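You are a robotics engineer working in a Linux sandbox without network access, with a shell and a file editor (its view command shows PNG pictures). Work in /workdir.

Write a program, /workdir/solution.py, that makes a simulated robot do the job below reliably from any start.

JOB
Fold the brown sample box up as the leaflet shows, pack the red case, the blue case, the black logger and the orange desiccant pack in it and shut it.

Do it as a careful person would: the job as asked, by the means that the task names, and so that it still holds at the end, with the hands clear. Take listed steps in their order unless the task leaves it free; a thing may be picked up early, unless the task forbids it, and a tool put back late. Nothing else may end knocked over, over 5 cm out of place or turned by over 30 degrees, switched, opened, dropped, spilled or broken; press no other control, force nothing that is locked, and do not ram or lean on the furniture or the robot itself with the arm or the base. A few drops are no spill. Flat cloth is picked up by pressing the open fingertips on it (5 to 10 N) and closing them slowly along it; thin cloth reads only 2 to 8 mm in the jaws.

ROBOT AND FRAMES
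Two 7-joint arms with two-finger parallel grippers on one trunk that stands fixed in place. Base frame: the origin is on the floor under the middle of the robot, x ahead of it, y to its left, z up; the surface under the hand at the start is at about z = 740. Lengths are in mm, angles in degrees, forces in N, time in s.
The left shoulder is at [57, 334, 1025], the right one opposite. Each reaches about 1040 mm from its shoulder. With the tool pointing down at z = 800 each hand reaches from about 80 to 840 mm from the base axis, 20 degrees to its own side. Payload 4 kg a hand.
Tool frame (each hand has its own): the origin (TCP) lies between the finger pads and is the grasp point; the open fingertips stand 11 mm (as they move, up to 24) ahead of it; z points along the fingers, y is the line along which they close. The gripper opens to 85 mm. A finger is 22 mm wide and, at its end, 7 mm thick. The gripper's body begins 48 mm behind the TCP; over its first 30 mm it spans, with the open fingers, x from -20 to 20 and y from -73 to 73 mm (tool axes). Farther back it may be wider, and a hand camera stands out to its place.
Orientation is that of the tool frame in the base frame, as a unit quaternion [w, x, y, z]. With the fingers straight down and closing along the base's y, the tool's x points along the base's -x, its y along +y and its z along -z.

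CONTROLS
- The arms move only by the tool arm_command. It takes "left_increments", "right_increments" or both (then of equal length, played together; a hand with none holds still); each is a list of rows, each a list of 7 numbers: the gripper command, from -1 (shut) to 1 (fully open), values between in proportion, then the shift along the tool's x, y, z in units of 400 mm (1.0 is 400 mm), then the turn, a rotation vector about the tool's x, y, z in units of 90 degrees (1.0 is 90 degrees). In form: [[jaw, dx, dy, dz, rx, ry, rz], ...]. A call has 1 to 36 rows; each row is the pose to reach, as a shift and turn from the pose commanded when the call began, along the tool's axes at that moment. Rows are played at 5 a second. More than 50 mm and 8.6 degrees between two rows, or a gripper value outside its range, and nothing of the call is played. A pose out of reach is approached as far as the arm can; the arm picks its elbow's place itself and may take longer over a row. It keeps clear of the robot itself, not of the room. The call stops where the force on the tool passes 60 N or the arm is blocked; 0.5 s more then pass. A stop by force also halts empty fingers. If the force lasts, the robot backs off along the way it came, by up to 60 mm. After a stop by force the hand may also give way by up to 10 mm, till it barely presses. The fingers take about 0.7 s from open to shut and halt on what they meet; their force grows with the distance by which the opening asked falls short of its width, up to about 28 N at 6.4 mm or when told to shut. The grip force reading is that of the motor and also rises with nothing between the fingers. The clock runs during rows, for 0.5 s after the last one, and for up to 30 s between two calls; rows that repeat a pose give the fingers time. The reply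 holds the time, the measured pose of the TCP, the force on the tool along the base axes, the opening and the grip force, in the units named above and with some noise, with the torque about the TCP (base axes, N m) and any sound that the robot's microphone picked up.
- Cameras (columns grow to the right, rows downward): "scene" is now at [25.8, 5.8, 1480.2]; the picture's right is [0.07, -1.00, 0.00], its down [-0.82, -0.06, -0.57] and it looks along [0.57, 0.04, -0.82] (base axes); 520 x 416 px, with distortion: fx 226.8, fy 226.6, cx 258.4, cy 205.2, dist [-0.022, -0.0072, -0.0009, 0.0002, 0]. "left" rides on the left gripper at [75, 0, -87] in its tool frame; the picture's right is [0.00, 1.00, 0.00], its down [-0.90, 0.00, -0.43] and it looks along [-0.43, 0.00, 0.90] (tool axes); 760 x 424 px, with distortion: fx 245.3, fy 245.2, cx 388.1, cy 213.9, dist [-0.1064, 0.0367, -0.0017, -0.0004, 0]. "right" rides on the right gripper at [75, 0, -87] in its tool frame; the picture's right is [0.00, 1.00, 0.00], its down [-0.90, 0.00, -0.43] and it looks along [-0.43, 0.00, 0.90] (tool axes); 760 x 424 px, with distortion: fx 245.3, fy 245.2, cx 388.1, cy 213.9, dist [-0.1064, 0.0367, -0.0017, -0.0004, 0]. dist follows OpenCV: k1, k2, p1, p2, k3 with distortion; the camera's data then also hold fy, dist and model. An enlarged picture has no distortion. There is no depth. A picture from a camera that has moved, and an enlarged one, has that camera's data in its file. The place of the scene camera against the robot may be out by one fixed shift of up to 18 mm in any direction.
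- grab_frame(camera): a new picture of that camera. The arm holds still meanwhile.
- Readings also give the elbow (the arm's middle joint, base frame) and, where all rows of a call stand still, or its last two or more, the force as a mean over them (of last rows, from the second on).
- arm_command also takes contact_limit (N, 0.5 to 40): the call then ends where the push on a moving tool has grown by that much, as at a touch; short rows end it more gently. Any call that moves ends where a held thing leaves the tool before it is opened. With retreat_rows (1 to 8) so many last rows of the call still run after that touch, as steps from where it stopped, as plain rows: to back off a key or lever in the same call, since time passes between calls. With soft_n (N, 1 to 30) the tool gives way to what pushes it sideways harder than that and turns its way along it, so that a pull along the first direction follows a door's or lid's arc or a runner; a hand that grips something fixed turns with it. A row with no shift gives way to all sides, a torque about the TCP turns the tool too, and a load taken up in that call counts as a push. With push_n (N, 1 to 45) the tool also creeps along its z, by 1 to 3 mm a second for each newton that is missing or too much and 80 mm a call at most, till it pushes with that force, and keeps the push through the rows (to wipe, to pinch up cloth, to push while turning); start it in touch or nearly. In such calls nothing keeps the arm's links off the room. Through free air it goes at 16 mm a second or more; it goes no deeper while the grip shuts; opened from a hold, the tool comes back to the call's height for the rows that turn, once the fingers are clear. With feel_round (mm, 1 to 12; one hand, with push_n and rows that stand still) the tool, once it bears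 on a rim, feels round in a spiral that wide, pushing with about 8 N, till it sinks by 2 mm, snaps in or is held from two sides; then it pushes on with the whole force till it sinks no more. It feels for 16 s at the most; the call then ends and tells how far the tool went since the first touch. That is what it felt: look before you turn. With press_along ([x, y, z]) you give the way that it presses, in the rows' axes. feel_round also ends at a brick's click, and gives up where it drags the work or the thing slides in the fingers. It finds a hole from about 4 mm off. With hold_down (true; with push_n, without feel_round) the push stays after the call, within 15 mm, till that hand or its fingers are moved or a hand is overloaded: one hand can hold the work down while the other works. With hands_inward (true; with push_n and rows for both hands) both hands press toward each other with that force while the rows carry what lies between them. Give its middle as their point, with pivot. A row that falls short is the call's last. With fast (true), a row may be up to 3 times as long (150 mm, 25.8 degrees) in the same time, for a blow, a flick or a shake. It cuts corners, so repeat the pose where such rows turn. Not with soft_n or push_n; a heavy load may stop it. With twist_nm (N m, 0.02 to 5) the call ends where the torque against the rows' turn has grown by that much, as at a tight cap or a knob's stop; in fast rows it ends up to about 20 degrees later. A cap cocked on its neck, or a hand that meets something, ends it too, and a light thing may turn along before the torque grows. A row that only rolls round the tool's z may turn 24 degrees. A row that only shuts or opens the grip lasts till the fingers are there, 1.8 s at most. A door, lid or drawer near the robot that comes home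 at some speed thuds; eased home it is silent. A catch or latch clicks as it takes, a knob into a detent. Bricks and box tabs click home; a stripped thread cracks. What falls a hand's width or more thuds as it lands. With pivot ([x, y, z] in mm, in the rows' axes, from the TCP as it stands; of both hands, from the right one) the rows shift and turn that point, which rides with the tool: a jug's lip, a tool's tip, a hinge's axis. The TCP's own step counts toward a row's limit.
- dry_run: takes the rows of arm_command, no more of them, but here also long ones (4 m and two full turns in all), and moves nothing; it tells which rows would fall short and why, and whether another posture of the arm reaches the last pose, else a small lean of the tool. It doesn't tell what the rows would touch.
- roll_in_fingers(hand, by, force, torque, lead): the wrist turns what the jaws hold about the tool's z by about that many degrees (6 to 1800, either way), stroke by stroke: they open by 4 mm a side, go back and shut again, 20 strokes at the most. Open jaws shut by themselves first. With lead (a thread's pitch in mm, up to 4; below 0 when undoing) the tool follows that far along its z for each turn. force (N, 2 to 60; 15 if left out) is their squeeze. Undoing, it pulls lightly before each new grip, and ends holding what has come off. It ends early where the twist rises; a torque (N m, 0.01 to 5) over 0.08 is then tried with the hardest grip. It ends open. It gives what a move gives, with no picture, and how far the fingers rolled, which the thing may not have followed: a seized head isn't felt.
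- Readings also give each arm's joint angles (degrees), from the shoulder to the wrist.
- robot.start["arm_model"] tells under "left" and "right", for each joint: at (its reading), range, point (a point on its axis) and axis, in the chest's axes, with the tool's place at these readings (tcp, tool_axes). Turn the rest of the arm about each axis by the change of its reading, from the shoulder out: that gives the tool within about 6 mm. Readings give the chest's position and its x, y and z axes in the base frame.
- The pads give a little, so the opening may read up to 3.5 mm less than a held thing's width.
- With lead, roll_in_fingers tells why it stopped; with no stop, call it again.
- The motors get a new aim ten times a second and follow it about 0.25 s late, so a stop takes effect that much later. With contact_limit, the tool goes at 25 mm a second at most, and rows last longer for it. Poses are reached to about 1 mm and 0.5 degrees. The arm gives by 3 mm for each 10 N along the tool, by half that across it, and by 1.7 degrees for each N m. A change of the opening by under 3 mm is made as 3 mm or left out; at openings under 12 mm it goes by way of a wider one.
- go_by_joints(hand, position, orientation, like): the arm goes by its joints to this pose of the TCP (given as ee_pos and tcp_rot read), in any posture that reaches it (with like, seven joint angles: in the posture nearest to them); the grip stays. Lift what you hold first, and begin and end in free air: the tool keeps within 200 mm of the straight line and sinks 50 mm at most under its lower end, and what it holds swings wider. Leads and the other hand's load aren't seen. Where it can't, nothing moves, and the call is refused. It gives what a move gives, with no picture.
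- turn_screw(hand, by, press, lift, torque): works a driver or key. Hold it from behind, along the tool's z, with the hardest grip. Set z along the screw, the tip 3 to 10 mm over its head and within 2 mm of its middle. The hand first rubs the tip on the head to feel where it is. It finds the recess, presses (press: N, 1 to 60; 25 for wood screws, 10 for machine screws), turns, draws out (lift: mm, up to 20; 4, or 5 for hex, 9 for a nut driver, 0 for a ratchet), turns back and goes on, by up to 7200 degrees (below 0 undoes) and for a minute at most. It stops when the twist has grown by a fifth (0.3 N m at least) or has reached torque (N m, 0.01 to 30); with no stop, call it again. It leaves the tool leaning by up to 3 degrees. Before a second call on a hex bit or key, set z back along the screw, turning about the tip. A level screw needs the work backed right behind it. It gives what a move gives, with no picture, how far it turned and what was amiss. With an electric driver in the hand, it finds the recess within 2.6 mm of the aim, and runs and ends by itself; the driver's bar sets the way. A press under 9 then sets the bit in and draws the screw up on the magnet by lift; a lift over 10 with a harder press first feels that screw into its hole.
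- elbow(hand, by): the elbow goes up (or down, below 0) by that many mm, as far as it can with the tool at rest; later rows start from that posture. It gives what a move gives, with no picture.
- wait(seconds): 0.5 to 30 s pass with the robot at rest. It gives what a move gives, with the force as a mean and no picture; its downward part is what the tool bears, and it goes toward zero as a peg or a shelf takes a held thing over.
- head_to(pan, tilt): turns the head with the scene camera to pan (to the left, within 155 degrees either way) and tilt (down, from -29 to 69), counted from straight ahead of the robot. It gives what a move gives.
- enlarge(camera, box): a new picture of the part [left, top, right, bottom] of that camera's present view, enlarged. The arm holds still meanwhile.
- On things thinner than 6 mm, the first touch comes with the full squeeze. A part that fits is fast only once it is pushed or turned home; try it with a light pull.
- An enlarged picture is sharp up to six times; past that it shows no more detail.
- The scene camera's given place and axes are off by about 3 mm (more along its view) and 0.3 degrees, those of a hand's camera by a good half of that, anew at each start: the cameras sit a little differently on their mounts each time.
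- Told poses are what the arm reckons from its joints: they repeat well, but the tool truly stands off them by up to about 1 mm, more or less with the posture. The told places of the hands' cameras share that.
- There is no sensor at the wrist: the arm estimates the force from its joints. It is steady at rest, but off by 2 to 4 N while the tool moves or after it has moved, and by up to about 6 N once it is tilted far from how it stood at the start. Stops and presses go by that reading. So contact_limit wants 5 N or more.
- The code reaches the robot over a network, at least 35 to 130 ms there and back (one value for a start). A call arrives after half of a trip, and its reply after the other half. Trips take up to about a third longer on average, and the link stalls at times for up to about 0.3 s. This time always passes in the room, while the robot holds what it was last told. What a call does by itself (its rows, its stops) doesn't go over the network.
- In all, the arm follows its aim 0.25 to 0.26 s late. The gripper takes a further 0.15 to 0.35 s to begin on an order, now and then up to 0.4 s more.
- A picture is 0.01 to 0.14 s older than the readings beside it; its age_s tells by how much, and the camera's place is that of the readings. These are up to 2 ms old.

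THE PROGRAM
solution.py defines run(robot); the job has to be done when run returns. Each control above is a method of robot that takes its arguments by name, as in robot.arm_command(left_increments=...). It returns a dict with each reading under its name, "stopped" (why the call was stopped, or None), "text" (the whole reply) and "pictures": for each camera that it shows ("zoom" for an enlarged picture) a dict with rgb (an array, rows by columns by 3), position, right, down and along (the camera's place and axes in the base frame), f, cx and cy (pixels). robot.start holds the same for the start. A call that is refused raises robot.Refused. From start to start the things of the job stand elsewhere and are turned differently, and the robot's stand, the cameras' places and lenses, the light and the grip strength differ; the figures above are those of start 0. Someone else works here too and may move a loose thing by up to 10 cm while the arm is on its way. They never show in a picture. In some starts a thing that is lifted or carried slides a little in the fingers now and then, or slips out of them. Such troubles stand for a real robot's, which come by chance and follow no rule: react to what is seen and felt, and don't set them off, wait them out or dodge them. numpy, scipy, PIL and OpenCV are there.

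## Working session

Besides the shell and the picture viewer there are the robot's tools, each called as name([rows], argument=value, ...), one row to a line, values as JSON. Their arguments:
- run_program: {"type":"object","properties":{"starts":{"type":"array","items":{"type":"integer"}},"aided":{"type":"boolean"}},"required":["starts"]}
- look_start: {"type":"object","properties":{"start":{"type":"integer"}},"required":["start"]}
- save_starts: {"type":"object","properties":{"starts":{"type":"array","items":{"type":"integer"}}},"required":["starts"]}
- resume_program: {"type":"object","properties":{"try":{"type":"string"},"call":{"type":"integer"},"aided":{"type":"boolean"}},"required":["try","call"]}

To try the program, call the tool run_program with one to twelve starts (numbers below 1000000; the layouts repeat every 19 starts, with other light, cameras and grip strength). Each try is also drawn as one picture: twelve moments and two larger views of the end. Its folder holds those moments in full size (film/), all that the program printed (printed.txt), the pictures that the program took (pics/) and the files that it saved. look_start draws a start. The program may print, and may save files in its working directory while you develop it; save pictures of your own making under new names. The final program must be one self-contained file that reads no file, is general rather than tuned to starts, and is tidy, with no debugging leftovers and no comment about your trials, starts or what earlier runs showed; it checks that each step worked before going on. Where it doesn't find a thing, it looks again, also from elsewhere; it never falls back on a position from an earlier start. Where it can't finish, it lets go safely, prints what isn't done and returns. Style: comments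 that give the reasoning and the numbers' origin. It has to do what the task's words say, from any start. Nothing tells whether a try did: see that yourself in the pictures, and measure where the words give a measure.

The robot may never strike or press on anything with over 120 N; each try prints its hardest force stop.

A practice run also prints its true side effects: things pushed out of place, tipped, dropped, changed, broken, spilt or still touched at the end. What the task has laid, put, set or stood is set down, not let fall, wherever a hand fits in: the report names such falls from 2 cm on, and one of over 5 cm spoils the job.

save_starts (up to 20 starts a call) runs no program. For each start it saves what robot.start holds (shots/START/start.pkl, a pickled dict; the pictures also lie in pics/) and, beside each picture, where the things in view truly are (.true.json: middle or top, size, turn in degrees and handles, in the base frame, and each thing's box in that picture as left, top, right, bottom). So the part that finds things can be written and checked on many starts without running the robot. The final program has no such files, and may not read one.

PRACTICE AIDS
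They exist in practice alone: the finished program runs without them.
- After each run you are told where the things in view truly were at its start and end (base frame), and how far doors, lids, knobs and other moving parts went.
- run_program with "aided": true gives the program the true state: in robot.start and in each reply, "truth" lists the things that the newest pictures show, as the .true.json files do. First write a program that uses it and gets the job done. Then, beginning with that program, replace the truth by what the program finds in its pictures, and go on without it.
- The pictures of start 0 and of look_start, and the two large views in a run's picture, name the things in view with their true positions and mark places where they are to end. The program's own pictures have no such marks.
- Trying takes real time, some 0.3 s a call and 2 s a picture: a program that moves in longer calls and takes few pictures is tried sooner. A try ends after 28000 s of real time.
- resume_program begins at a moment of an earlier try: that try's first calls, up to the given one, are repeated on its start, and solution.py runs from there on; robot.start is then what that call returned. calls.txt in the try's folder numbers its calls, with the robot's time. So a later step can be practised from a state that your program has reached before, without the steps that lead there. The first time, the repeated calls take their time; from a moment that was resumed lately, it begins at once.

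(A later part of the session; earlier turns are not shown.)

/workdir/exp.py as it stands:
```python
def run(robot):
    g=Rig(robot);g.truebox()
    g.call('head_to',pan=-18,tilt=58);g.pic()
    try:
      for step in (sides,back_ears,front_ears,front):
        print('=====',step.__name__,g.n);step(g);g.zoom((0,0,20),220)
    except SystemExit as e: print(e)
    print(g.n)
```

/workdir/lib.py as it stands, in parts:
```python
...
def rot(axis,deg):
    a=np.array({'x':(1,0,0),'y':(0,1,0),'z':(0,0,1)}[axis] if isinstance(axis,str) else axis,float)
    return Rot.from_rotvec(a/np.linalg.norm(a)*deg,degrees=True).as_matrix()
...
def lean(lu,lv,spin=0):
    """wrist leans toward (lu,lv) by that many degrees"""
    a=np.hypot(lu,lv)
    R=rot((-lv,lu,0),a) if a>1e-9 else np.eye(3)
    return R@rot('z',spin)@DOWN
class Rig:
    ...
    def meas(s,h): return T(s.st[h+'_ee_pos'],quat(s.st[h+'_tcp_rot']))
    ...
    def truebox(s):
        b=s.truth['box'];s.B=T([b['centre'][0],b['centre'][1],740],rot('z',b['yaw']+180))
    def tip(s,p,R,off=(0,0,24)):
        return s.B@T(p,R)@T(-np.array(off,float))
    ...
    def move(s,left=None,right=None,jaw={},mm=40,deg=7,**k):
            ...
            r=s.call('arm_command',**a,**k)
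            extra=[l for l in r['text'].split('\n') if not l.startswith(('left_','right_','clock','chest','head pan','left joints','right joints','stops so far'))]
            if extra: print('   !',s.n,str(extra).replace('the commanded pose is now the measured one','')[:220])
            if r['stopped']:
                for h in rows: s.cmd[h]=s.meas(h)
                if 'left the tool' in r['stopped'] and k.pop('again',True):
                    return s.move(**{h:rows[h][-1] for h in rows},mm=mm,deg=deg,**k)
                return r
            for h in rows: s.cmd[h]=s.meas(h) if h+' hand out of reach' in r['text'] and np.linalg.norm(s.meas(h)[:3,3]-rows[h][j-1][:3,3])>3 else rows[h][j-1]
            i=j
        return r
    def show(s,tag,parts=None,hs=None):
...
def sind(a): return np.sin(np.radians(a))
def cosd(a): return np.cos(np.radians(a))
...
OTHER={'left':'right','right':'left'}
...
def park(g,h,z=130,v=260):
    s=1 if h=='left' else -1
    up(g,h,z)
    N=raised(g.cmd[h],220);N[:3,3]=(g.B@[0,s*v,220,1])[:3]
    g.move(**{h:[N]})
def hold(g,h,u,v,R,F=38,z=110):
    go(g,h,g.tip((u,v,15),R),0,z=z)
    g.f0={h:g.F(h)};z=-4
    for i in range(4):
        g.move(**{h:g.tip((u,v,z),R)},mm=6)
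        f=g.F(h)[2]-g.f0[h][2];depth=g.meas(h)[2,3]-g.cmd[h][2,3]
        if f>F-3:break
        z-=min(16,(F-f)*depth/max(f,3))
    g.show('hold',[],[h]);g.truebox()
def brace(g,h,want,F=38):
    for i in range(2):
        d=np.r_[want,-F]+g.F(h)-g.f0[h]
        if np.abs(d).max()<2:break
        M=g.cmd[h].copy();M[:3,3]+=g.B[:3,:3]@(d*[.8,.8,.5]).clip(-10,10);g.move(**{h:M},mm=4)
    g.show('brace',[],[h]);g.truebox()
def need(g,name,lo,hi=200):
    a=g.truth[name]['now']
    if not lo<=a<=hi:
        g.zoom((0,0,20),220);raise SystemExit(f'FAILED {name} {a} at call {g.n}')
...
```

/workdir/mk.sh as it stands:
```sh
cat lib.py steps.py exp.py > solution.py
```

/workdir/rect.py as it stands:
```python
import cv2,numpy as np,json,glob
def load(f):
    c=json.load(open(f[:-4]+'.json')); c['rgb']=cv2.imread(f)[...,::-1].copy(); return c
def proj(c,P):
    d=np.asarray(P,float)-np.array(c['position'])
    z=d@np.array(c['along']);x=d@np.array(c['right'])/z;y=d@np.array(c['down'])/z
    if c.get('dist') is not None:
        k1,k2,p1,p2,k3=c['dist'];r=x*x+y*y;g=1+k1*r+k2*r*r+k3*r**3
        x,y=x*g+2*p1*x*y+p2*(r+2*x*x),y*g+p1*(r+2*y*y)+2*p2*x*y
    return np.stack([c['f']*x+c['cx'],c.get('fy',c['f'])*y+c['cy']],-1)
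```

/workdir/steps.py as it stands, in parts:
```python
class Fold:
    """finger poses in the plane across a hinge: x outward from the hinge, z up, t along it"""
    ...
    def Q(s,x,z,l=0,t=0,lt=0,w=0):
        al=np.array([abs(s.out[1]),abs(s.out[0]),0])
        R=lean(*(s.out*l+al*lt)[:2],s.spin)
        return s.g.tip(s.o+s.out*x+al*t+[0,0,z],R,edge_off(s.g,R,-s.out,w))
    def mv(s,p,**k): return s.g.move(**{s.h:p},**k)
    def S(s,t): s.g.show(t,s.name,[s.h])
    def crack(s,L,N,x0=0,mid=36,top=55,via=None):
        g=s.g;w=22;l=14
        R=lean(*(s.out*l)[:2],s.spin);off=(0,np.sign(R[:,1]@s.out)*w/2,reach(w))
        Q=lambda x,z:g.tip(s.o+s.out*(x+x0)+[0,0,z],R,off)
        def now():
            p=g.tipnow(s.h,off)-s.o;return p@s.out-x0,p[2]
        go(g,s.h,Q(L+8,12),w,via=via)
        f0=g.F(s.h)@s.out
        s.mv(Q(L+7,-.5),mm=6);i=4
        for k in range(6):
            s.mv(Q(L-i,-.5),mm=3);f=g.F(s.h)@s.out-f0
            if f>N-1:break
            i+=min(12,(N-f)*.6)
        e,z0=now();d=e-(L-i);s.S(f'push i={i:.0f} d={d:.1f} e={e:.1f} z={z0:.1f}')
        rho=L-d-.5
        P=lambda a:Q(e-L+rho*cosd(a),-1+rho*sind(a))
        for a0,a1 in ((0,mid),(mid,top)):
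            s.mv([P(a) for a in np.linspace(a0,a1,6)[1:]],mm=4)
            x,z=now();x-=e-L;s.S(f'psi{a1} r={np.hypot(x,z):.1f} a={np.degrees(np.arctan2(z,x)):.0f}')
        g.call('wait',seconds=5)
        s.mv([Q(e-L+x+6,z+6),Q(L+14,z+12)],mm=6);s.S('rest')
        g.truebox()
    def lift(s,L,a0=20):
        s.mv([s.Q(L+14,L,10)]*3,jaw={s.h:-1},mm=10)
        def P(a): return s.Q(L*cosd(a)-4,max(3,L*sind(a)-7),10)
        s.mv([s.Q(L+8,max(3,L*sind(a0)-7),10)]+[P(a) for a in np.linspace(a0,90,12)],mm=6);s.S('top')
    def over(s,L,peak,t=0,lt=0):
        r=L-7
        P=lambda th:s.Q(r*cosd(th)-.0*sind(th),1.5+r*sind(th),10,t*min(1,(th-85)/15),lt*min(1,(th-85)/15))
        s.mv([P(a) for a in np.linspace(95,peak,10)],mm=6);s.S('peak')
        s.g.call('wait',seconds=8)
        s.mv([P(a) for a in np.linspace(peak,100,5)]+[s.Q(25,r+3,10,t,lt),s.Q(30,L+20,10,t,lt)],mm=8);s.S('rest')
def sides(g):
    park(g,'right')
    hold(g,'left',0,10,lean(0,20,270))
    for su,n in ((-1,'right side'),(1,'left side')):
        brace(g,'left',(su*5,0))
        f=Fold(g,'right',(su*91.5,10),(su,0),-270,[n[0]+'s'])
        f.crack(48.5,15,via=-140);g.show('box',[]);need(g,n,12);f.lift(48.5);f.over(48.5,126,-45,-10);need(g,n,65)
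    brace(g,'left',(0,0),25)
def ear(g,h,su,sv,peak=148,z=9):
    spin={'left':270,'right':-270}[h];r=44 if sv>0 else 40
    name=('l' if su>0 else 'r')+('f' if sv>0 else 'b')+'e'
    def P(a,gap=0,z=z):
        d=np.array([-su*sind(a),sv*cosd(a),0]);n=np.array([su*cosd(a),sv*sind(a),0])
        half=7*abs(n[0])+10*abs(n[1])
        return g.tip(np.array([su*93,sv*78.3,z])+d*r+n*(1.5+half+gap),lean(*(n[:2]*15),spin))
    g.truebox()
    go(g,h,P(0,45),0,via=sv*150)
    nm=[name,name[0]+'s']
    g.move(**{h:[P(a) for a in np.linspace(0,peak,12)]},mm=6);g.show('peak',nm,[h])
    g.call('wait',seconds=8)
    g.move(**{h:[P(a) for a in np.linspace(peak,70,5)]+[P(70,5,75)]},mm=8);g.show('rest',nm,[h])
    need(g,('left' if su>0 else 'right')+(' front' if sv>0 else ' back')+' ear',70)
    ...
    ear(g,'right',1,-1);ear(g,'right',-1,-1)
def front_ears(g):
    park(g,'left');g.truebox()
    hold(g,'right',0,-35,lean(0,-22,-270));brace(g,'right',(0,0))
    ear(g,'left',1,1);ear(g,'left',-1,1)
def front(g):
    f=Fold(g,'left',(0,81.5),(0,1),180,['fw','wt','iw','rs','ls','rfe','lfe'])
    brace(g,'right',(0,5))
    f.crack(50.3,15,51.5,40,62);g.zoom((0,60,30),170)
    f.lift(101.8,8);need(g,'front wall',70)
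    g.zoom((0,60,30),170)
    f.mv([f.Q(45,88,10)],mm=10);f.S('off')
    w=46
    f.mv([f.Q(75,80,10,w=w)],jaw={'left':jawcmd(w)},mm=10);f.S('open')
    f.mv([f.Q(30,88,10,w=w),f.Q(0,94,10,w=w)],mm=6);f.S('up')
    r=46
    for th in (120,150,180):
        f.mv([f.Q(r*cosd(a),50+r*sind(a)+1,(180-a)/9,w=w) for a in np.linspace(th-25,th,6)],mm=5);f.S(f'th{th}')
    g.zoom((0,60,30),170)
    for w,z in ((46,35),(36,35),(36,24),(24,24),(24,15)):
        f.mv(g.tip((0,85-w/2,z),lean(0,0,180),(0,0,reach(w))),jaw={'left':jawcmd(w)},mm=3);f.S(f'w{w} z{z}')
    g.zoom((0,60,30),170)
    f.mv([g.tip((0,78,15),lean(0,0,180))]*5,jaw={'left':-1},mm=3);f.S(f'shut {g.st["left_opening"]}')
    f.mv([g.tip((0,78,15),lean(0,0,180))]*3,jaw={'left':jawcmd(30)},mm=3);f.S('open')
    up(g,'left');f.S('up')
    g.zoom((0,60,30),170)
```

run_program(starts=[18], aided=true)

```text
start 18: the program ran to its end; ended at 48 s after 25 calls; force stops 1, the hardest at 60 N; side effects: box is still touched; picture: runs/022_start18/film.png
truly, at the start (base frame, mm): brown sample box middle [479.0, -130.0, 741.0], turned 176.0 degrees; red case middle [416.0, 157.0, 755.0], turned -92.0 degrees; brown sample box inside top [479.0, -132.0, 743.0], turned 176.0 degrees; blue case middle [487.0, 151.0, 755.0], turned -99.0 degrees; black logger middle [559.0, 144.0, 754.0], turned -93.0 degrees; orange desiccant pack middle [631.0, 138.0, 755.0], turned -97.0 degrees; brown sample box back wall middle [471.0, -236.0, 741.0], turned to -0.0 degrees (shut 90.0, open 0.0); brown sample box left back ear middle [586.0, -244.0, 741.0], turned to 0.0 degrees (shut 90.0, open 0.0); goods board middle [523.0, 148.0, 743.0], turned -95.0 degrees; brown sample box left side middle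 [594.0, -139.0, 741.0], turned to 0.0 degrees (shut 90.0, open 0.0); brown sample box lid middle [463.0, -336.0, 741.0], turned to 0.0 degrees (shut 90.0, open 0.0); brown sample box right back ear middle [356.0, -226.0, 741.0], turned to 0.0 degrees (shut 90.0, open 0.0); manifold y valve middle [582.0, 429.0, 785.0], turned 90.0 degrees; brown sample box left lid wing middle [568.0, -347.0, 741.0], turned to 0.0 degrees (shut 90.0, open 0.0); brown sample box right side middle [363.0, -122.0, 741.0], turned to 0.0 degrees (shut 90.0, open 0.0); brown sample box front wall middle [487.0, -25.0, 741.0], turned to -0.0 degrees (shut 90.0, open 0.0)
truly, at the end (base frame, mm): brown sample box middle [483.0, -132.0, 741.0], turned 176.0 degrees; red case middle [416.0, 157.0, 755.0], turned -92.0 degrees; brown sample box inside top [483.0, -134.0, 743.0], turned 176.0 degrees; blue case middle [487.0, 151.0, 755.0], turned -99.0 degrees; black logger middle [559.0, 144.0, 754.0], turned -93.0 degrees; orange desiccant pack middle [631.0, 138.0, 755.0], turned -97.0 degrees; brown sample box right side middle [368.0, -124.0, 742.0], turned to 0.3 degrees (shut 90.0, open 0.0); brown sample box front wall middle [491.0, -27.0, 742.0], turned to 0.0 degrees (shut 90.0, open 0.0); brown sample box wall top middle [493.0, 1.0, 742.0], turned to -0.0 degrees (shut 90.0, open 0.0); brown sample box left side middle [599.0, -141.0, 742.0], turned to 0.1 degrees (shut 90.0, open 0.0); brown sample box right front ear middle [376.0, -17.0, 742.0], turned to 0.1 degrees (shut 90.0, open 0.0); brown sample box back wall middle [476.0, -238.0, 741.0], turned to 0.0 degrees (shut 90.0, open 0.0); brown sample box right back ear middle [360.0, -229.0, 742.0], turned to 0.3 degrees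 (shut 90.0, open 0.0); brown sample box inner wall middle [495.0, 27.0, 742.0], turned to -0.0 degrees (shut 90.0, open 0.0); brown sample box left front ear middle [606.0, -33.0, 742.0], turned to 0.1 degrees (shut 90.0, open 0.0); brown sample box left back ear middle [591.0, -245.0, 742.0], turned to 0.1 degrees (shut 90.0, open 0.0)
truly, parts that move: brown sample box back wall turns from 90 (shut) to 0 (open) degrees: -0 at the start, -0 to 0.1 on the way, 0 at the end; brown sample box left back ear turns from 90 (shut) to 0 (open) degrees: 0 at the start, 0 to 0.1 on the way, 0.1 at the end; brown sample box left side turns from 90 (shut) to 0 (open) degrees: 0 at the start, 0 to 0.1 on the way, 0.1 at the end; brown sample box lid turns from 90 (shut) to 0 (open) degrees: 0 at the start, 0 to 0 on the way, 0 at the end; brown sample box right back ear turns from 90 (shut) to 0 (open) degrees: 0 at the start, 0 to 0.3 on the way, 0.3 at the end; brown sample box left lid wing turns from 90 (shut) to 0 (open) degrees: 0 at the start, 0 to 0 on the way, 0 at the end; brown sample box right side turns from 90 (shut) to 0 (open) degrees: 0 at the start, 0 to 0.3 on the way, 0.3 at the end; brown sample box front wall turns from 90 (shut) to 0 (open) degrees: -0 at the start, -0 to -0 on the way, 0 at the end
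===== sides 2
10 hold: L[0.6 9.6 6.2] e[ 0.5 -0.3 23. ] F[-9.7  7.  38. ] | 
12 brace: L[ 0.5 10.5  6.3] e[10.2 -3.4 27.2] F[ 0.6  2.  37. ] | 
19 push i=12 d=9.2 e=45.6 z=1.2: R[-126.4   10.     3.7] e[-8.7  0.   1.6] F[-15.3   1.9  10.1] | rs=0
   ! 20 ['stopped in row 3 (left hand): the force on the tool passed its limit at 60 N (the readings are from after the stop); ']
20 psi36 r=46.6 a=1: R[-124.5    8.9    3.3] e[0. 0. 0.] F[1.8 0.4 0.5] | rs=-0
21 psi55 r=38.3 a=54: R[-100.2    9.6   33.8] e[ 0.  -0.4  0.3] F[-0.4 -0.7  1.8] | rs=0
23 rest: R[-143.7   10.1   45.7] e[-0.3  0.1 -0.1] F[ 2.8 -1.   0.6] | rs=0
23 box: L[-1.7 10.8  7. ] e[11.9 -3.9 27.9] F[ 0.3 -1.1  4.5] R[-147.8   10.8   45.7] e[-0.3  0.1 -0.1] F[ 2.8 -1.   0.6] |  box[483.0, -132.0, 741.0]176.0 t0
FAILED right side 0.3 at call 25
25
```

```bash
cd /workdir && python3 - <<'EOF'
s=open('lib.py').read()
s=s.replace("def hold(g,h,u,v,R,F=38","def hold(g,h,u,v,R,F=27").replace("def brace(g,h,want,F=38)","def brace(g,h,want,F=27)").replace("for i in range(2):\n        d=np.r_","for i in range(3):\n        d=np.r_").replace("[.8,.8,.5]","[1,1,.5]")
open('lib.py','w').write(s)
s=open('steps.py').read()
s=s.replace("f.crack(48.5,15,via","f.crack(48.5,14,via").replace("s.mv([P(a) for a in np.linspace(a0,a1,6)[1:]],mm=4)","s.mv([P(a) for a in np.linspace(a0,a1,6)[1:]],mm=2)")
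s=s.replace("s.mv(Q(L-i,-.5),mm=3)","s.mv(Q(L-i,-.5+min(k,2)*.7),mm=2)").replace("P=lambda a:Q(e-L+rho*cosd(a),-1+rho*sind(a))","P=lambda a:Q(e-L+rho*cosd(a),rho*sind(a))").replace("brace(g,'left',(0,0),25)","brace(g,'left',(0,0))")
open('steps.py','w').write(s)
EOF
sh mk.sh
```

```text
(no output)
```

run_program(starts=[18], aided=true)

```text
start 18: the program crashed; ended at 154 s after 61 calls; force stops 0; side effects: box is still touched; picture: runs/023_start18/film.png
truly, at the start (base frame, mm): brown sample box middle [479.0, -130.0, 741.0], turned 176.0 degrees; red case middle [416.0, 157.0, 755.0], turned -92.0 degrees; brown sample box inside top [479.0, -132.0, 743.0], turned 176.0 degrees; blue case middle [487.0, 151.0, 755.0], turned -99.0 degrees; black logger middle [559.0, 144.0, 754.0], turned -93.0 degrees; orange desiccant pack middle [631.0, 138.0, 755.0], turned -97.0 degrees; brown sample box back wall middle [471.0, -236.0, 741.0], turned to -0.0 degrees (shut 90.0, open 0.0); brown sample box left back ear middle [586.0, -244.0, 741.0], turned to 0.0 degrees (shut 90.0, open 0.0); goods board middle [523.0, 148.0, 743.0], turned -95.0 degrees; brown sample box left side middle [594.0, -139.0, 741.0], turned to 0.0 degrees (shut 90.0, open 0.0); brown sample box lid middle [463.0, -336.0, 741.0], turned to 0.0 degrees (shut 90.0, open 0.0); brown sample box right back ear middle [356.0, -226.0, 741.0], turned to 0.0 degrees (shut 90.0, open 0.0); manifold y valve middle [582.0, 429.0, 785.0], turned 90.0 degrees; brown sample box left lid wing middle [568.0, -347.0, 741.0], turned to 0.0 degrees (shut 90.0, open 0.0); brown sample box right side middle [363.0, -122.0, 741.0], turned to 0.0 degrees (shut 90.0, open 0.0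); brown sample box front wall middle [487.0, -25.0, 741.0], turned to -0.0 degrees (shut 90.0, open 0.0)
truly, at the end (base frame, mm): brown sample box middle [480.0, -131.0, 741.0], turned 176.0 degrees; red case middle [416.0, 157.0, 755.0], turned -92.0 degrees; brown sample box inside top [480.0, -133.0, 743.0], turned 176.0 degrees; blue case middle [487.0, 151.0, 755.0], turned -99.0 degrees; black logger middle [559.0, 144.0, 754.0], turned -93.0 degrees; orange desiccant pack middle [631.0, 138.0, 755.0], turned -97.0 degrees; brown sample box right back ear middle [376.0, -229.0, 765.0], turned to 0.1 degrees (shut 90.0, open 0.0); brown sample box front wall middle [488.0, -25.0, 742.0], turned to 0.3 degrees (shut 90.0, open 0.0); brown sample box right side middle [383.0, -124.0, 765.0], turned to 74.1 degrees (shut 90.0, open 0.0); brown sample box left side middle [582.0, -138.0, 763.0], turned to 65.3 degrees (shut 90.0, open 0.0); brown sample box right lid wing middle [361.0, -333.0, 742.0], turned to -0.0 degrees (shut 90.0, open 0.0); brown sample box wall top middle [490.0, 2.0, 742.0], turned to -0.0 degrees (shut 90.0, open 0.0); brown sample box left back ear middle [552.0, -217.0, 774.0], turned to 84.7 degrees (shut 90.0, open 0.0); brown sample box back wall middle [473.0, -236.0, 741.0], turned to 0.1 degrees (shut 90.0, open 0.0); brown sample box right front ear middle [390.0, -17.0, 765.0], turned to 0.0 degrees (shut 90.0, open 0.0); brown sample box left front ear middle [589.0, -31.0, 763.0], turned to 0.0 degrees (shut 90.0, open 0.0)
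truly, parts that move: brown sample box back wall turns from 90 (shut) to 0 (open) degrees: -0 at the start, -0 to 0.1 on the way, 0.1 at the end; brown sample box left back ear turns from 90 (shut) to 0 (open) degrees: 0 at the start, 0 to 143.3 on the way, 84.7 at the end; brown sample box left side turns from 90 (shut) to 0 (open) degrees: 0 at the start, 0 to 124.6 on the way, 65.3 at the end; brown sample box lid turns from 90 (shut) to 0 (open) degrees: 0 at the start, 0 to 0 on the way, 0 at the end; brown sample box right back ear turns from 90 (shut) to 0 (open) degrees: 0 at the start, 0 to 0.2 on the way, 0.1 at the end; brown sample box left lid wing turns from 90 (shut) to 0 (open) degrees: 0 at the start, 0 to 0 on the way, -0 at the end; brown sample box right side turns from 90 (shut) to 0 (open) degrees: 0 at the start, 0 to 126.4 on the way, 74.1 at the end; brown sample box front wall turns from 90 (shut) to 0 (open) degrees: -0 at the start, -0 to 0.4 on the way, 0.3 at the end
 e[ 0.2 -3.6 18.2] F[-8.9  2.4 28.5] | 
38 push i=12 d=8.7 e=45.4 z=3.9: R[126.2  10.3   6.4] e[8.1 0.2 2.9] F[13.5  1.9 -1.1] | ls=4
39 psi36 r=48.5 a=35: R[117.6  10.   30. ] e[ 7.5 -0.1  4.3] F[11.8  0.4  0.6] | ls=34
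40 psi55 r=48.8 a=51: R[108.2   9.7  40.5] e[ 7.3 -0.4  5.7] F[10.6  0.9  4.1] | ls=52
42 rest: R[143.3  10.4  53.3] e[-0.1  0.4  0.6] F[-2.2 -0.2 -0.1] | ls=27
42 box: L[-1.7 11.3  6.4] e[ 0.4 -4.1 18.2] F[-8.5  1.6 27.8] R[143.2  11.4  53.3] e[-0.1  0.4  0.6] F[-2.2 -0.2 -0.1] |  box[480.0, -131.0, 741.0]176.0 t0
44 top: R[95.8  9.8 42.3] e[ 1.3 -0.2  2.1] F[ 4.   0.7 -0.5] | ls=93
45 peak: R[ 75.5 -34.1  36.4] e[1.3 0.8 2.6] F[4.2 1.2 3.1] | ls=122
47 rest: R[128.1 -34.   67.5] e[-0.5  1.   0.2] F[-1.2 -0.9 -0.9] | ls=73
50 brace: L[-0.8 11.2  6.5] e[ 6.4 -4.6 17.1] F[ 3.7 -5.3 22.5] | 
===== back_ears 52
55 peak: R[ 60.5 -50.9   9.1] e[-0.4  0.2  0.1] F[ 0.4 -2.1  1.4] | lbe=143 ls=65
57 rest: R[  61.5 -109.6   75.3] e[-0.2 -0.3  0.3] F[-0.4  0.8  0.9] | lbe=85 ls=65
   ! 59 ['right hand out of reach, approached as far as the arm can: row 6 (row 6: joint 4 at its end (1 is at the shoulder); short by 10.0 mm and 1.0 degrees)']
   ! 60 ['right hand out of reach, approached as far as the arm can: row 7 (row 7: joint 4, 7 at its end (1 is at the shoulder); short by 6.0 mm and 1.0 degrees)']
Traceback (most recent call last):
  File "solution.py", line 247, in run
    print('=====',step.__name__,g.n);step(g);g.zoom((0,0,20),220)
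                                     ~~~~^^^
  File "solution.py", line 216, in back_ears
    ear(g,'right',1,-1);ear(g,'right',-1,-1)
                        ~~~^^^^^^^^^^^^^^^^^
  File "solution.py", line 211, in ear
    g.move(**{h:[P(a) for a in np.linspace(0,peak,12)]},mm=6);g.show('peak',nm,[h])
    ~~~~~~^^^^^^^^^^^^^^^^^^^^^^^^^^^^^^^^^^^^^^^^^^^^^^^^^^^
  File "solution.py", line 62, in move
    r=s.call('arm_command',**a,**k)
  File "solution.py", line 32, in call
    return s.note(getattr(s.r,name)(**k))
                  ~~~~~~~~~~~~~~~~~^^^^^
Refused: row 1 steps farther than a row can; nothing moved
```

```bash
cd /workdir && python3 - <<'EOF'
import pickle,numpy as np
s=pickle.load(open('shots/18/start.pkl','rb'))
print([k for k in s])
for h in('left','right'):
    m=s['arm_model'][h]
    print(h,{k:v for k,v in m.items() if k!='joints'})
    for j in m.get('joints',[]): print('  ',j)
EOF
```

```text
['stopped', 'text', 'clock', 'left_ee_pos', 'left_tcp_rot', 'left_wrist_force', 'left_torque', 'left_opening', 'left_grip_force', 'left_joint angles', 'left_elbow', 'right_ee_pos', 'right_tcp_rot', 'right_wrist_force', 'right_torque', 'right_opening', 'right_grip_force', 'right_joint angles', 'right_elbow', 'chest position', 'chest axes', 'head pan, tilt', 'pictures', 'arm_model']
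left {'at': [-11.44, 24.43, -35.26, 88.78, 14.48, 71.52, 153.76], 'range': [[-175.0, 175.0], [-126.0, 126.0], [-175.0, 175.0], [2.0, 145.0], [-175.0, 175.0], [-117.0, 117.0], [-175.0, 175.0]], 'point': [[60.0, 330.0, -128.4], [58.9, 335.3, 0.0], [143.0, 358.8, 191.5], [226.0, 370.3, 384.6], [401.2, 277.7, 319.8], [491.4, 233.4, 286.1], [491.0, 233.1, 118.7]], 'axis': [[0.0, 0.0, -1.0], [-0.1984, 0.9801, 0.0], [0.4054, 0.082, 0.9105], [0.3532, 0.9046, -0.2388], [0.8516, -0.4165, -0.3182], [0.4388, 0.8986, -0.0018], [-0.0019, -0.001, -1.0]], 'slides': [False, False, False, False, False, False, False], 'tcp': [490.7, 232.9, -23.4], 'tool_axes': [[-1.0, -0.0036, 0.0019], [-0.0036, 1.0, -0.001], [-0.0019, -0.001, -1.0]]}
right {'at': [-14.18, 31.74, -49.93, 84.52, 24.61, 75.24, 142.21], 'range': [[-175.0, 175.0], [-126.0, 126.0], [-175.0, 175.0], [2.0, 145.0], [-175.0, 175.0], [-117.0, 117.0], [-175.0, 175.0]], 'point': [[60.0, -330.0, -128.4], [58.7, -335.2, 0.0], [164.4, -368.5, 178.9], [268.7, -390.6, 360.4], [424.8, -262.1, 309.6], [505.6, -199.2, 282.5], [505.4, -199.2, 115.1]], 'axis': [[0.0, 0.0, 1.0], [0.245, 0.9695, 0.0], [-0.51, 0.1289, -0.8505], [-0.4732, 0.7836, 0.4025], [-0.7637, -0.5927, 0.2559], [-0.6131, 0.79, 0.0], [0.001, 0.0007, 1.0]], 'slides': [False, False, False, False, False, False, False], 'tcp': [505.2, -199.3, -27.0], 'tool_axes': [[-1.0, -0.0005, 0.001], [-0.0005, 1.0, -0.0007], [-0.001, -0.0007, -1.0]]}
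```

```bash
cd /workdir && cat > top.py <<'EOF'
import cv2,numpy as np,glob
from rect import *
S=3.6
xs=np.arange(900,150,-S);ys=np.arange(400,-800,-S)
X,Y=np.meshgrid(xs,ys,indexing='ij');P=np.stack([X,Y,X*0+740],-1)
ims=[]
for n in range(19):
    c=load(f'shots/{n}/pics/000_scene.png');uv=proj(c,P).astype(np.float32)
    im=cv2.remap(c['rgb'],uv[...,0],uv[...,1],cv2.INTER_LINEAR)[...,::-1].copy()
    for x in range(200,900,100):
        r=int((900-x)/S);cv2.line(im,(0,r),(8,r),(0,255,255));cv2.putText(im,str(x//100),(10,r+4),0,.35,(0,255,255))
    for y in range(-700,400,100):
        q=int((400-y)/S);cv2.line(im,(q,im.shape[0]-(14 if y==0 else 6)),(q,im.shape[0]),(0,255,255))
    cv2.putText(im,str(n),(im.shape[1]-30,16),0,.6,(0,0,255),2);ims.append(im)
ims.append(ims[0]*0)
cv2.imwrite('v/a.png',np.vstack([np.hstack(ims[i:i+5]) for i in range(0,20,5)]))
EOF
python3 top.py
```

```text
(no output)
```

View /workdir/v/a.png

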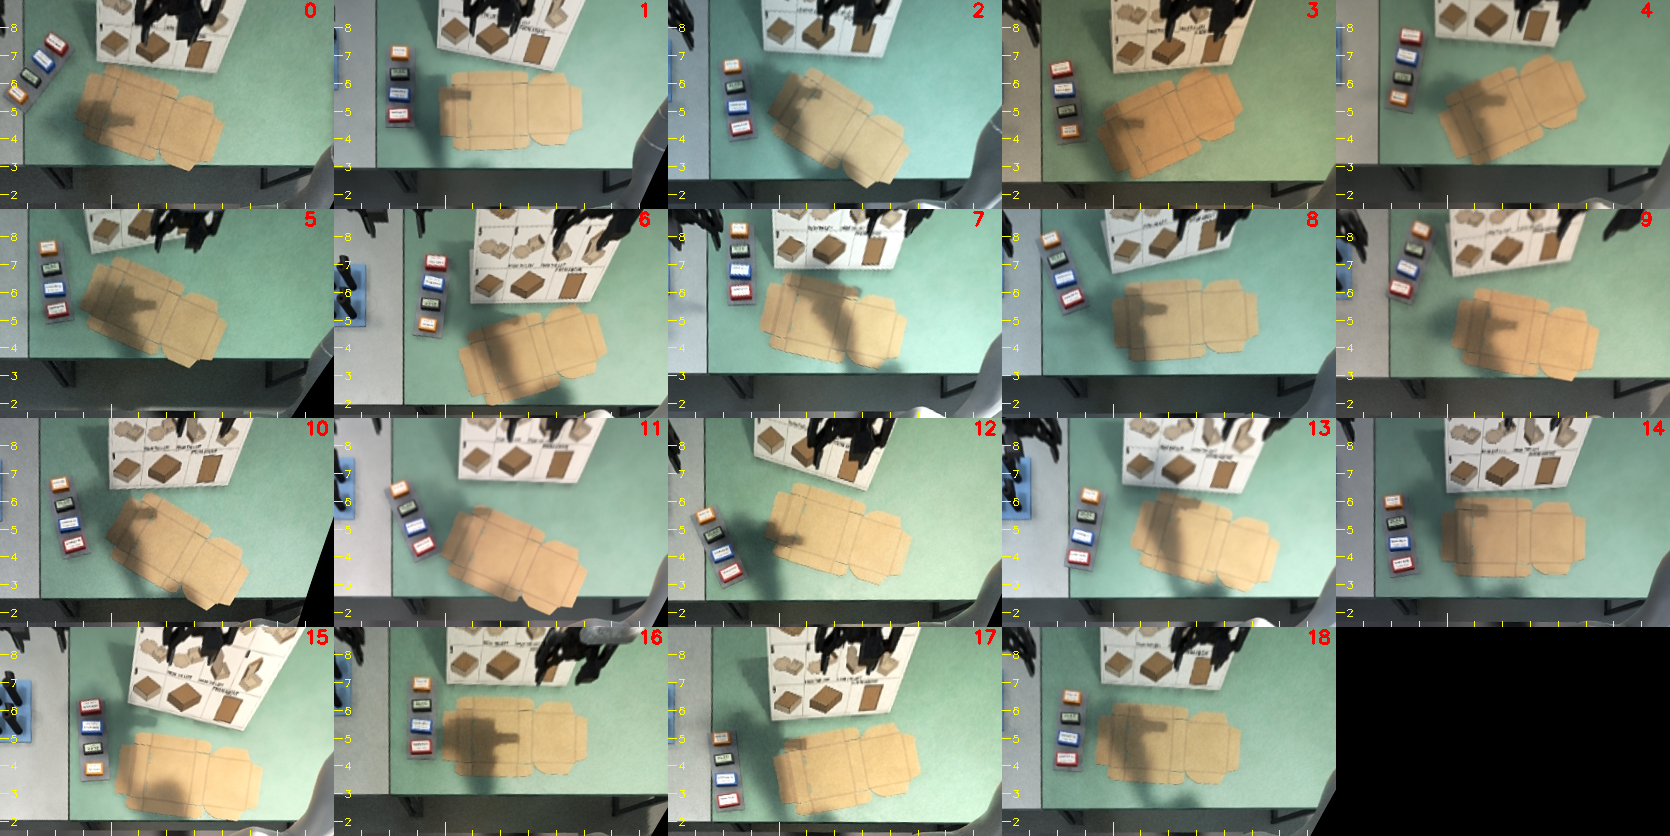

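```bash
cd /workdir && python3 - <<'EOF'
s=open('lib.py').read()
s=s.replace("""            for h in rows: s.cmd[h]=s.meas(h) if h+' hand out of reach' in r['text'] and np.linalg.norm(s.meas(h)[:3,3]-rows[h][j-1][:3,3])>3 else rows[h][j-1]
""","""            for h in rows: s.cmd[h]=s.meas(h) if h+' hand out of reach' in r['text'] and np.linalg.norm(s.meas(h)[:3,3]-rows[h][j-1][:3,3])>3 else rows[h][j-1]
            if j<N and any(np.abs(s.cmd[h]-rows[h][j-1]).max()>0 for h in rows): raise SystemExit('out of reach')
""")
open('lib.py','w').write(s)
s=open('steps.py').read()
s=s.replace("def crack(s,L,N,x0=0,mid=36,top=55,via=None):","def crack(s,L,N,x0=0,mid=36,top=55,via=None,lt=0):")
s=s.replace("R=lean(*(s.out*l)[:2],s.spin);off=(0,np.sign","R=rot(s.out*np.sign(s.out.sum())*[1,-1,0],-lt)@lean(*(s.out*l)[:2],s.spin);off=(0,np.sign")
s=s.replace("Q=lambda x,z:g.tip(s.o+s.out*(x+x0)+[0,0,z],R,off)","Q=lambda x,z:g.tip(s.o+s.out*(x+x0)+[0,0,z+7*abs(sind(lt))],R,off)").replace("return p@s.out-x0,p[2]","return p@s.out-x0,p[2]-7*abs(sind(lt))")
s=s.replace("def lift(s,L,a0=20):","def lift(s,L,a0=20,lt=0):").replace("s.Q(L+14,L,10)","s.Q(L+14,L,10,0,lt)").replace("max(3,L*sind(a)-7),10)","max(3,L*sind(a)-7),10,0,lt)").replace("max(3,L*sind(a0)-7),10)","max(3,L*sind(a0)-7),10,0,lt)")
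a=s.index('def sides(g)');b=s.index('def ear(')
s=s[:a]+'''SIDE={'left':1,'right':-1}
def swap(g,h,v,l=20,F=27):
    park(g,OTHER[h]);g.truebox()
    hold(g,h,0,v,lean(0,SIDE[h]*l,SIDE[h]*270),F)
def side(g,h,su):
    sv=SIDE[h];n='right side' if su<0 else 'left side'
    swap(g,OTHER[h],-sv*10)
    brace(g,OTHER[h],(su*5,0))
    f=Fold(g,h,(su*91.5,-sv*5),(su,0),sv*270,[n[0]+'s'])
    f.crack(48.5,14,via=sv*150);need(g,n,12);f.lift(48.5);f.over(48.5,126,sv*50,sv*10);need(g,n,65)
def sides(g):
    side(g,'left',-1);side(g,'right',1)
'''+s[b:]
s=s.replace("lean(*(n[:2]*15),spin))","lean(n[0]*(15 if su>0 or n[0]>0 else 0),sv*(15 if su>0 else 30),spin))")
a=s.index('def front_ears(g)');b=s.index('def front(g)')
s=s[:a]+'''def front_ears(g):
    swap(g,'right',-35,22)
    ear(g,'left',1,1);ear(g,'left',-1,1)
'''+s[b:]
s=s.replace("f.crack(50.3,15,51.5,40,62)","f.crack(50.3,14,51.5,40,62)")
open('steps.py','w').write(s)
EOF
sh mk.sh
```

```text
(no output)
```

run_program(starts=[18], aided=true)

```text
start 18: the program ran to its end; ended at 273 s after 101 calls; force stops 0; side effects: box is still touched; picture: runs/024_start18/film.png
truly, at the start (base frame, mm): brown sample box middle [479.0, -130.0, 741.0], turned 176.0 degrees; red case middle [416.0, 157.0, 755.0], turned -92.0 degrees; brown sample box inside top [479.0, -132.0, 743.0], turned 176.0 degrees; blue case middle [487.0, 151.0, 755.0], turned -99.0 degrees; black logger middle [559.0, 144.0, 754.0], turned -93.0 degrees; orange desiccant pack middle [631.0, 138.0, 755.0], turned -97.0 degrees; brown sample box back wall middle [471.0, -236.0, 741.0], turned to -0.0 degrees (shut 90.0, open 0.0); brown sample box left back ear middle [586.0, -244.0, 741.0], turned to 0.0 degrees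 (shut 90.0, open 0.0); goods board middle [523.0, 148.0, 743.0], turned -95.0 degrees; brown sample box left side middle [594.0, -139.0, 741.0], turned to 0.0 degrees (shut 90.0, open 0.0); brown sample box lid middle [463.0, -336.0, 741.0], turned to 0.0 degrees (shut 90.0, open 0.0); brown sample box right back ear middle [356.0, -226.0, 741.0], turned to 0.0 degrees (shut 90.0, open 0.0); manifold y valve middle [582.0, 429.0, 785.0], turned 90.0 degrees; brown sample box left lid wing middle [568.0, -347.0, 741.0], turned to 0.0 degrees (shut 90.0, open 0.0); brown sample box right side middle [363.0, -122.0, 741.0], turned to 0.0 degrees (shut 90.0, open 0.0); brown sample box front wall middle [487.0, -25.0, 741.0], turned to -0.0 degrees (shut 90.0, open 0.0)
truly, at the end (base frame, mm): brown sample box middle [471.0, -128.0, 741.0], turned 175.0 degrees; red case middle [416.0, 157.0, 755.0], turned -92.0 degrees; brown sample box inside top [471.0, -130.0, 743.0], turned 175.0 degrees; blue case middle [487.0, 151.0, 755.0], turned -99.0 degrees; black logger middle [559.0, 144.0, 754.0], turned -93.0 degrees; orange desiccant pack middle [631.0, 138.0, 755.0], turned -97.0 degrees; brown sample box back wall middle [461.0, -234.0, 742.0], turned to 0.3 degrees (shut 90.0, open 0.0); brown sample box left back ear middle [542.0, -217.0, 775.0], turned to 83.4 degrees (shut 90.0, open 0.0); brown sample box right back ear middle [383.0, -203.0, 776.0], turned to 80.7 degrees (shut 90.0, open 0.0); brown sample box left side middle [573.0, -138.0, 763.0], turned to 62.0 degrees (shut 90.0, open 0.0); brown sample box left front ear middle [555.0, -54.0, 776.0], turned to 83.0 degrees (shut 90.0, open 0.0); brown sample box right front ear middle [400.0, -39.0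, 777.0], turned to 81.5 degrees (shut 90.0, open 0.0); brown sample box right side middle [367.0, -119.0, 762.0], turned to 58.9 degrees (shut 90.0, open 0.0); brown sample box front wall middle [481.0, -23.0, 741.0], turned to -0.0 degrees (shut 90.0, open 0.0); brown sample box wall top middle [483.0, 4.0, 742.0], turned to 0.5 degrees (shut 90.0, open 0.0); brown sample box inner wall middle [485.0, 28.0, 753.0], turned to 28.4 degrees (shut 90.0, open 0.0)
truly, parts that move: brown sample box back wall turns from 90 (shut) to 0 (open) degrees: -0 at the start, -0 to 0.3 on the way, 0.3 at the end; brown sample box left back ear turns from 90 (shut) to 0 (open) degrees: 0 at the start, 0 to 141.6 on the way, 83.4 at the end; brown sample box left side turns from 90 (shut) to 0 (open) degrees: 0 at the start, 0 to 123 on the way, 62 at the end; brown sample box lid turns from 90 (shut) to 0 (open) degrees: 0 at the start, -0.2 to 0 on the way, -0.2 at the end; brown sample box right back ear turns from 90 (shut) to 0 (open) degrees: 0 at the start, 0 to 137.2 on the way, 80.7 at the end; brown sample box left lid wing turns from 90 (shut) to 0 (open) degrees: 0 at the start, 0 to 0.1 on the way, 0.1 at the end; brown sample box right side turns from 90 (shut) to 0 (open) degrees: 0 at the start, 0 to 124.9 on the way, 58.9 at the end; brown sample box front wall turns from 90 (shut) to 0 (open) degrees: -0 at the start, -0.2 to -0 on the way, -0 at the end
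.8] e[-12.3  -0.5   1.8] F[-20.1   2.2   9.5] | rs=42
24 rest: L[-143.    -4.8   46.4] e[ 0.3  0.2 -0.7] F[ 0.7 -3.7  0.7] | rs=20
26 top: L[-96.2  -5.8  42.2] e[-1.8 -0.8  1.9] F[-3.3 -1.3  5. ] | rs=93
27 peak: L[-74.7  43.6  35.5] e[-0.6 -1.3  1.7] F[-2.9 -3.3  5. ] | rs=124
29 rest: L[-128.7   44.6   66.9] e[-0.3 -0.3 -0.4] F[ 1.2 -0.5 -1.4] | rs=73
35 hold: L[0.9 9.6 6.4] e[ 0.8 -0.3 16.5] F[-8.3  4.2 26.6] | 
38 brace: L[-0.2 10.5  6.6] e[ 5.6 -7.2 19. ] F[ 1.9 -7.  24.5] | 
46 push i=14 d=6.6 e=41.5 z=2.0: R[122.3   5.7   4.5] e[6.  0.6 1. ] F[12.5  1.  -0.7] | ls=2
47 psi36 r=48.1 a=33: R[114.    5.7  28.9] e[6.1 0.6 1.9] F[10.6  0.2  0.4] | ls=33
48 psi55 r=48.4 a=51: R[104.4   5.9  40. ] e[6.2 0.9 3.5] F[11.1 -0.   4.8] | ls=51
50 rest: R[143.    5.7  51.6] e[-0.4  0.7 -0.6] F[ 0.1  0.9 -0.6] | ls=26
52 top: R[95.8  5.8 40. ] e[ 1.3  0.8 -0.2] F[ 3.4 -1.8 -0.9] | ls=98
53 peak: R[ 75.4 -42.4  36. ] e[1.2 2.5 2.2] F[2.6 0.8 2.8] | ls=122
55 rest: R[128.5 -43.6  67.8] e[0.  1.3 0.5] F[-0.7 -0.6  0.8] | ls=72
===== back_ears 57
60 peak: R[ 61.  -51.2   9.5] e[-0.1 -0.1  0.5] F[-1.4 -0.   0.1] | lbe=142 ls=64
62 rest: R[  61.3 -108.7   75.5] e[-0.3  0.5  0.5] F[-0.4  0.9 -0.8] | lbe=84 ls=64
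65 peak: R[-60.5 -50.9   9.2] e[0.4 0.2 0.3] F[ 0.8 -2.1 -0.9] | rbe=137 rs=63
67 rest: R[ -61.6 -109.    74.9] e[-0.   0.2 -0.1] F[-0.7  0.5  1.1] | rbe=81 rs=63
===== front_ears 68
74 hold: R[  0.9 -34.3   6.1] e[ 0.8  0.7 11.8] F[-5.4 -0.4 28.1] | 
77 peak: L[58.9 48.1  8.5] e[ 0.   0.3 -0.5] F[-1.1 -3.   0.4] | lfe=141 ls=62
79 rest: L[ 57.8 110.3  75.2] e[-0.2 -0.3  0.2] F[-0.1 -3.2  0.1] | lfe=83 ls=62
82 peak: L[-58.6  47.5   9.6] e[ 0.3 -0.4  0.7] F[ 1.2 -0.2  1.5] | rfe=138 rs=55
84 rest: L[-57.5 110.4  75.3] e[ 0.3 -0.1  0.2] F[-0.9 -2.2 -0.6] | rfe=82 rs=59
===== front 85
86 brace: R[  0.6 -33.8   6. ] e[ 5.9 -2.8 11.9] F[ 1.  -6.6 26.8] | 
92 push i=11 d=8.9 e=48.2 z=1.6: L[  1.6 170.5   4.1] e[1.6 8.6 0.6] F[-1.4 10.7  6.9] | fw=-0 iw=-0 lfe=83 ls=62 rs=59 wt=-0
93 psi40 r=50.2 a=31: L[  1.3 163.2  28.3] e[ 1.3 11.2 -0.6] F[-2.3 13.8  4.2] | fw=-0 iw=15 lfe=83 ls=62 rfe=82 rs=59 wt=15
94 psi62 r=49.7 a=56: L[  1.5 147.7  44. ] e[1.5 7.9 5.3] F[-3.  10.9 16.7] | fw=-0 iw=51 lfe=83 ls=62 rfe=82 rs=59 wt=9
96 rest: L[  0.4 186.2  55.8] e[ 0.4 -0.4 -0.4] F[ 2.  -2.7  1.5] | fw=-0 iw=28 lfe=83 ls=62 rs=59 wt=0
100 top: L[-0.1 84.1 93.4] e[-0.1 -0.3 -0.2] F[ 1.5 -1.7  1.2] | fw=-0 iw=28 lfe=83 ls=62 rfe=82 rs=59 wt=0
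FAILED front wall -0.0 at call 101
101
```

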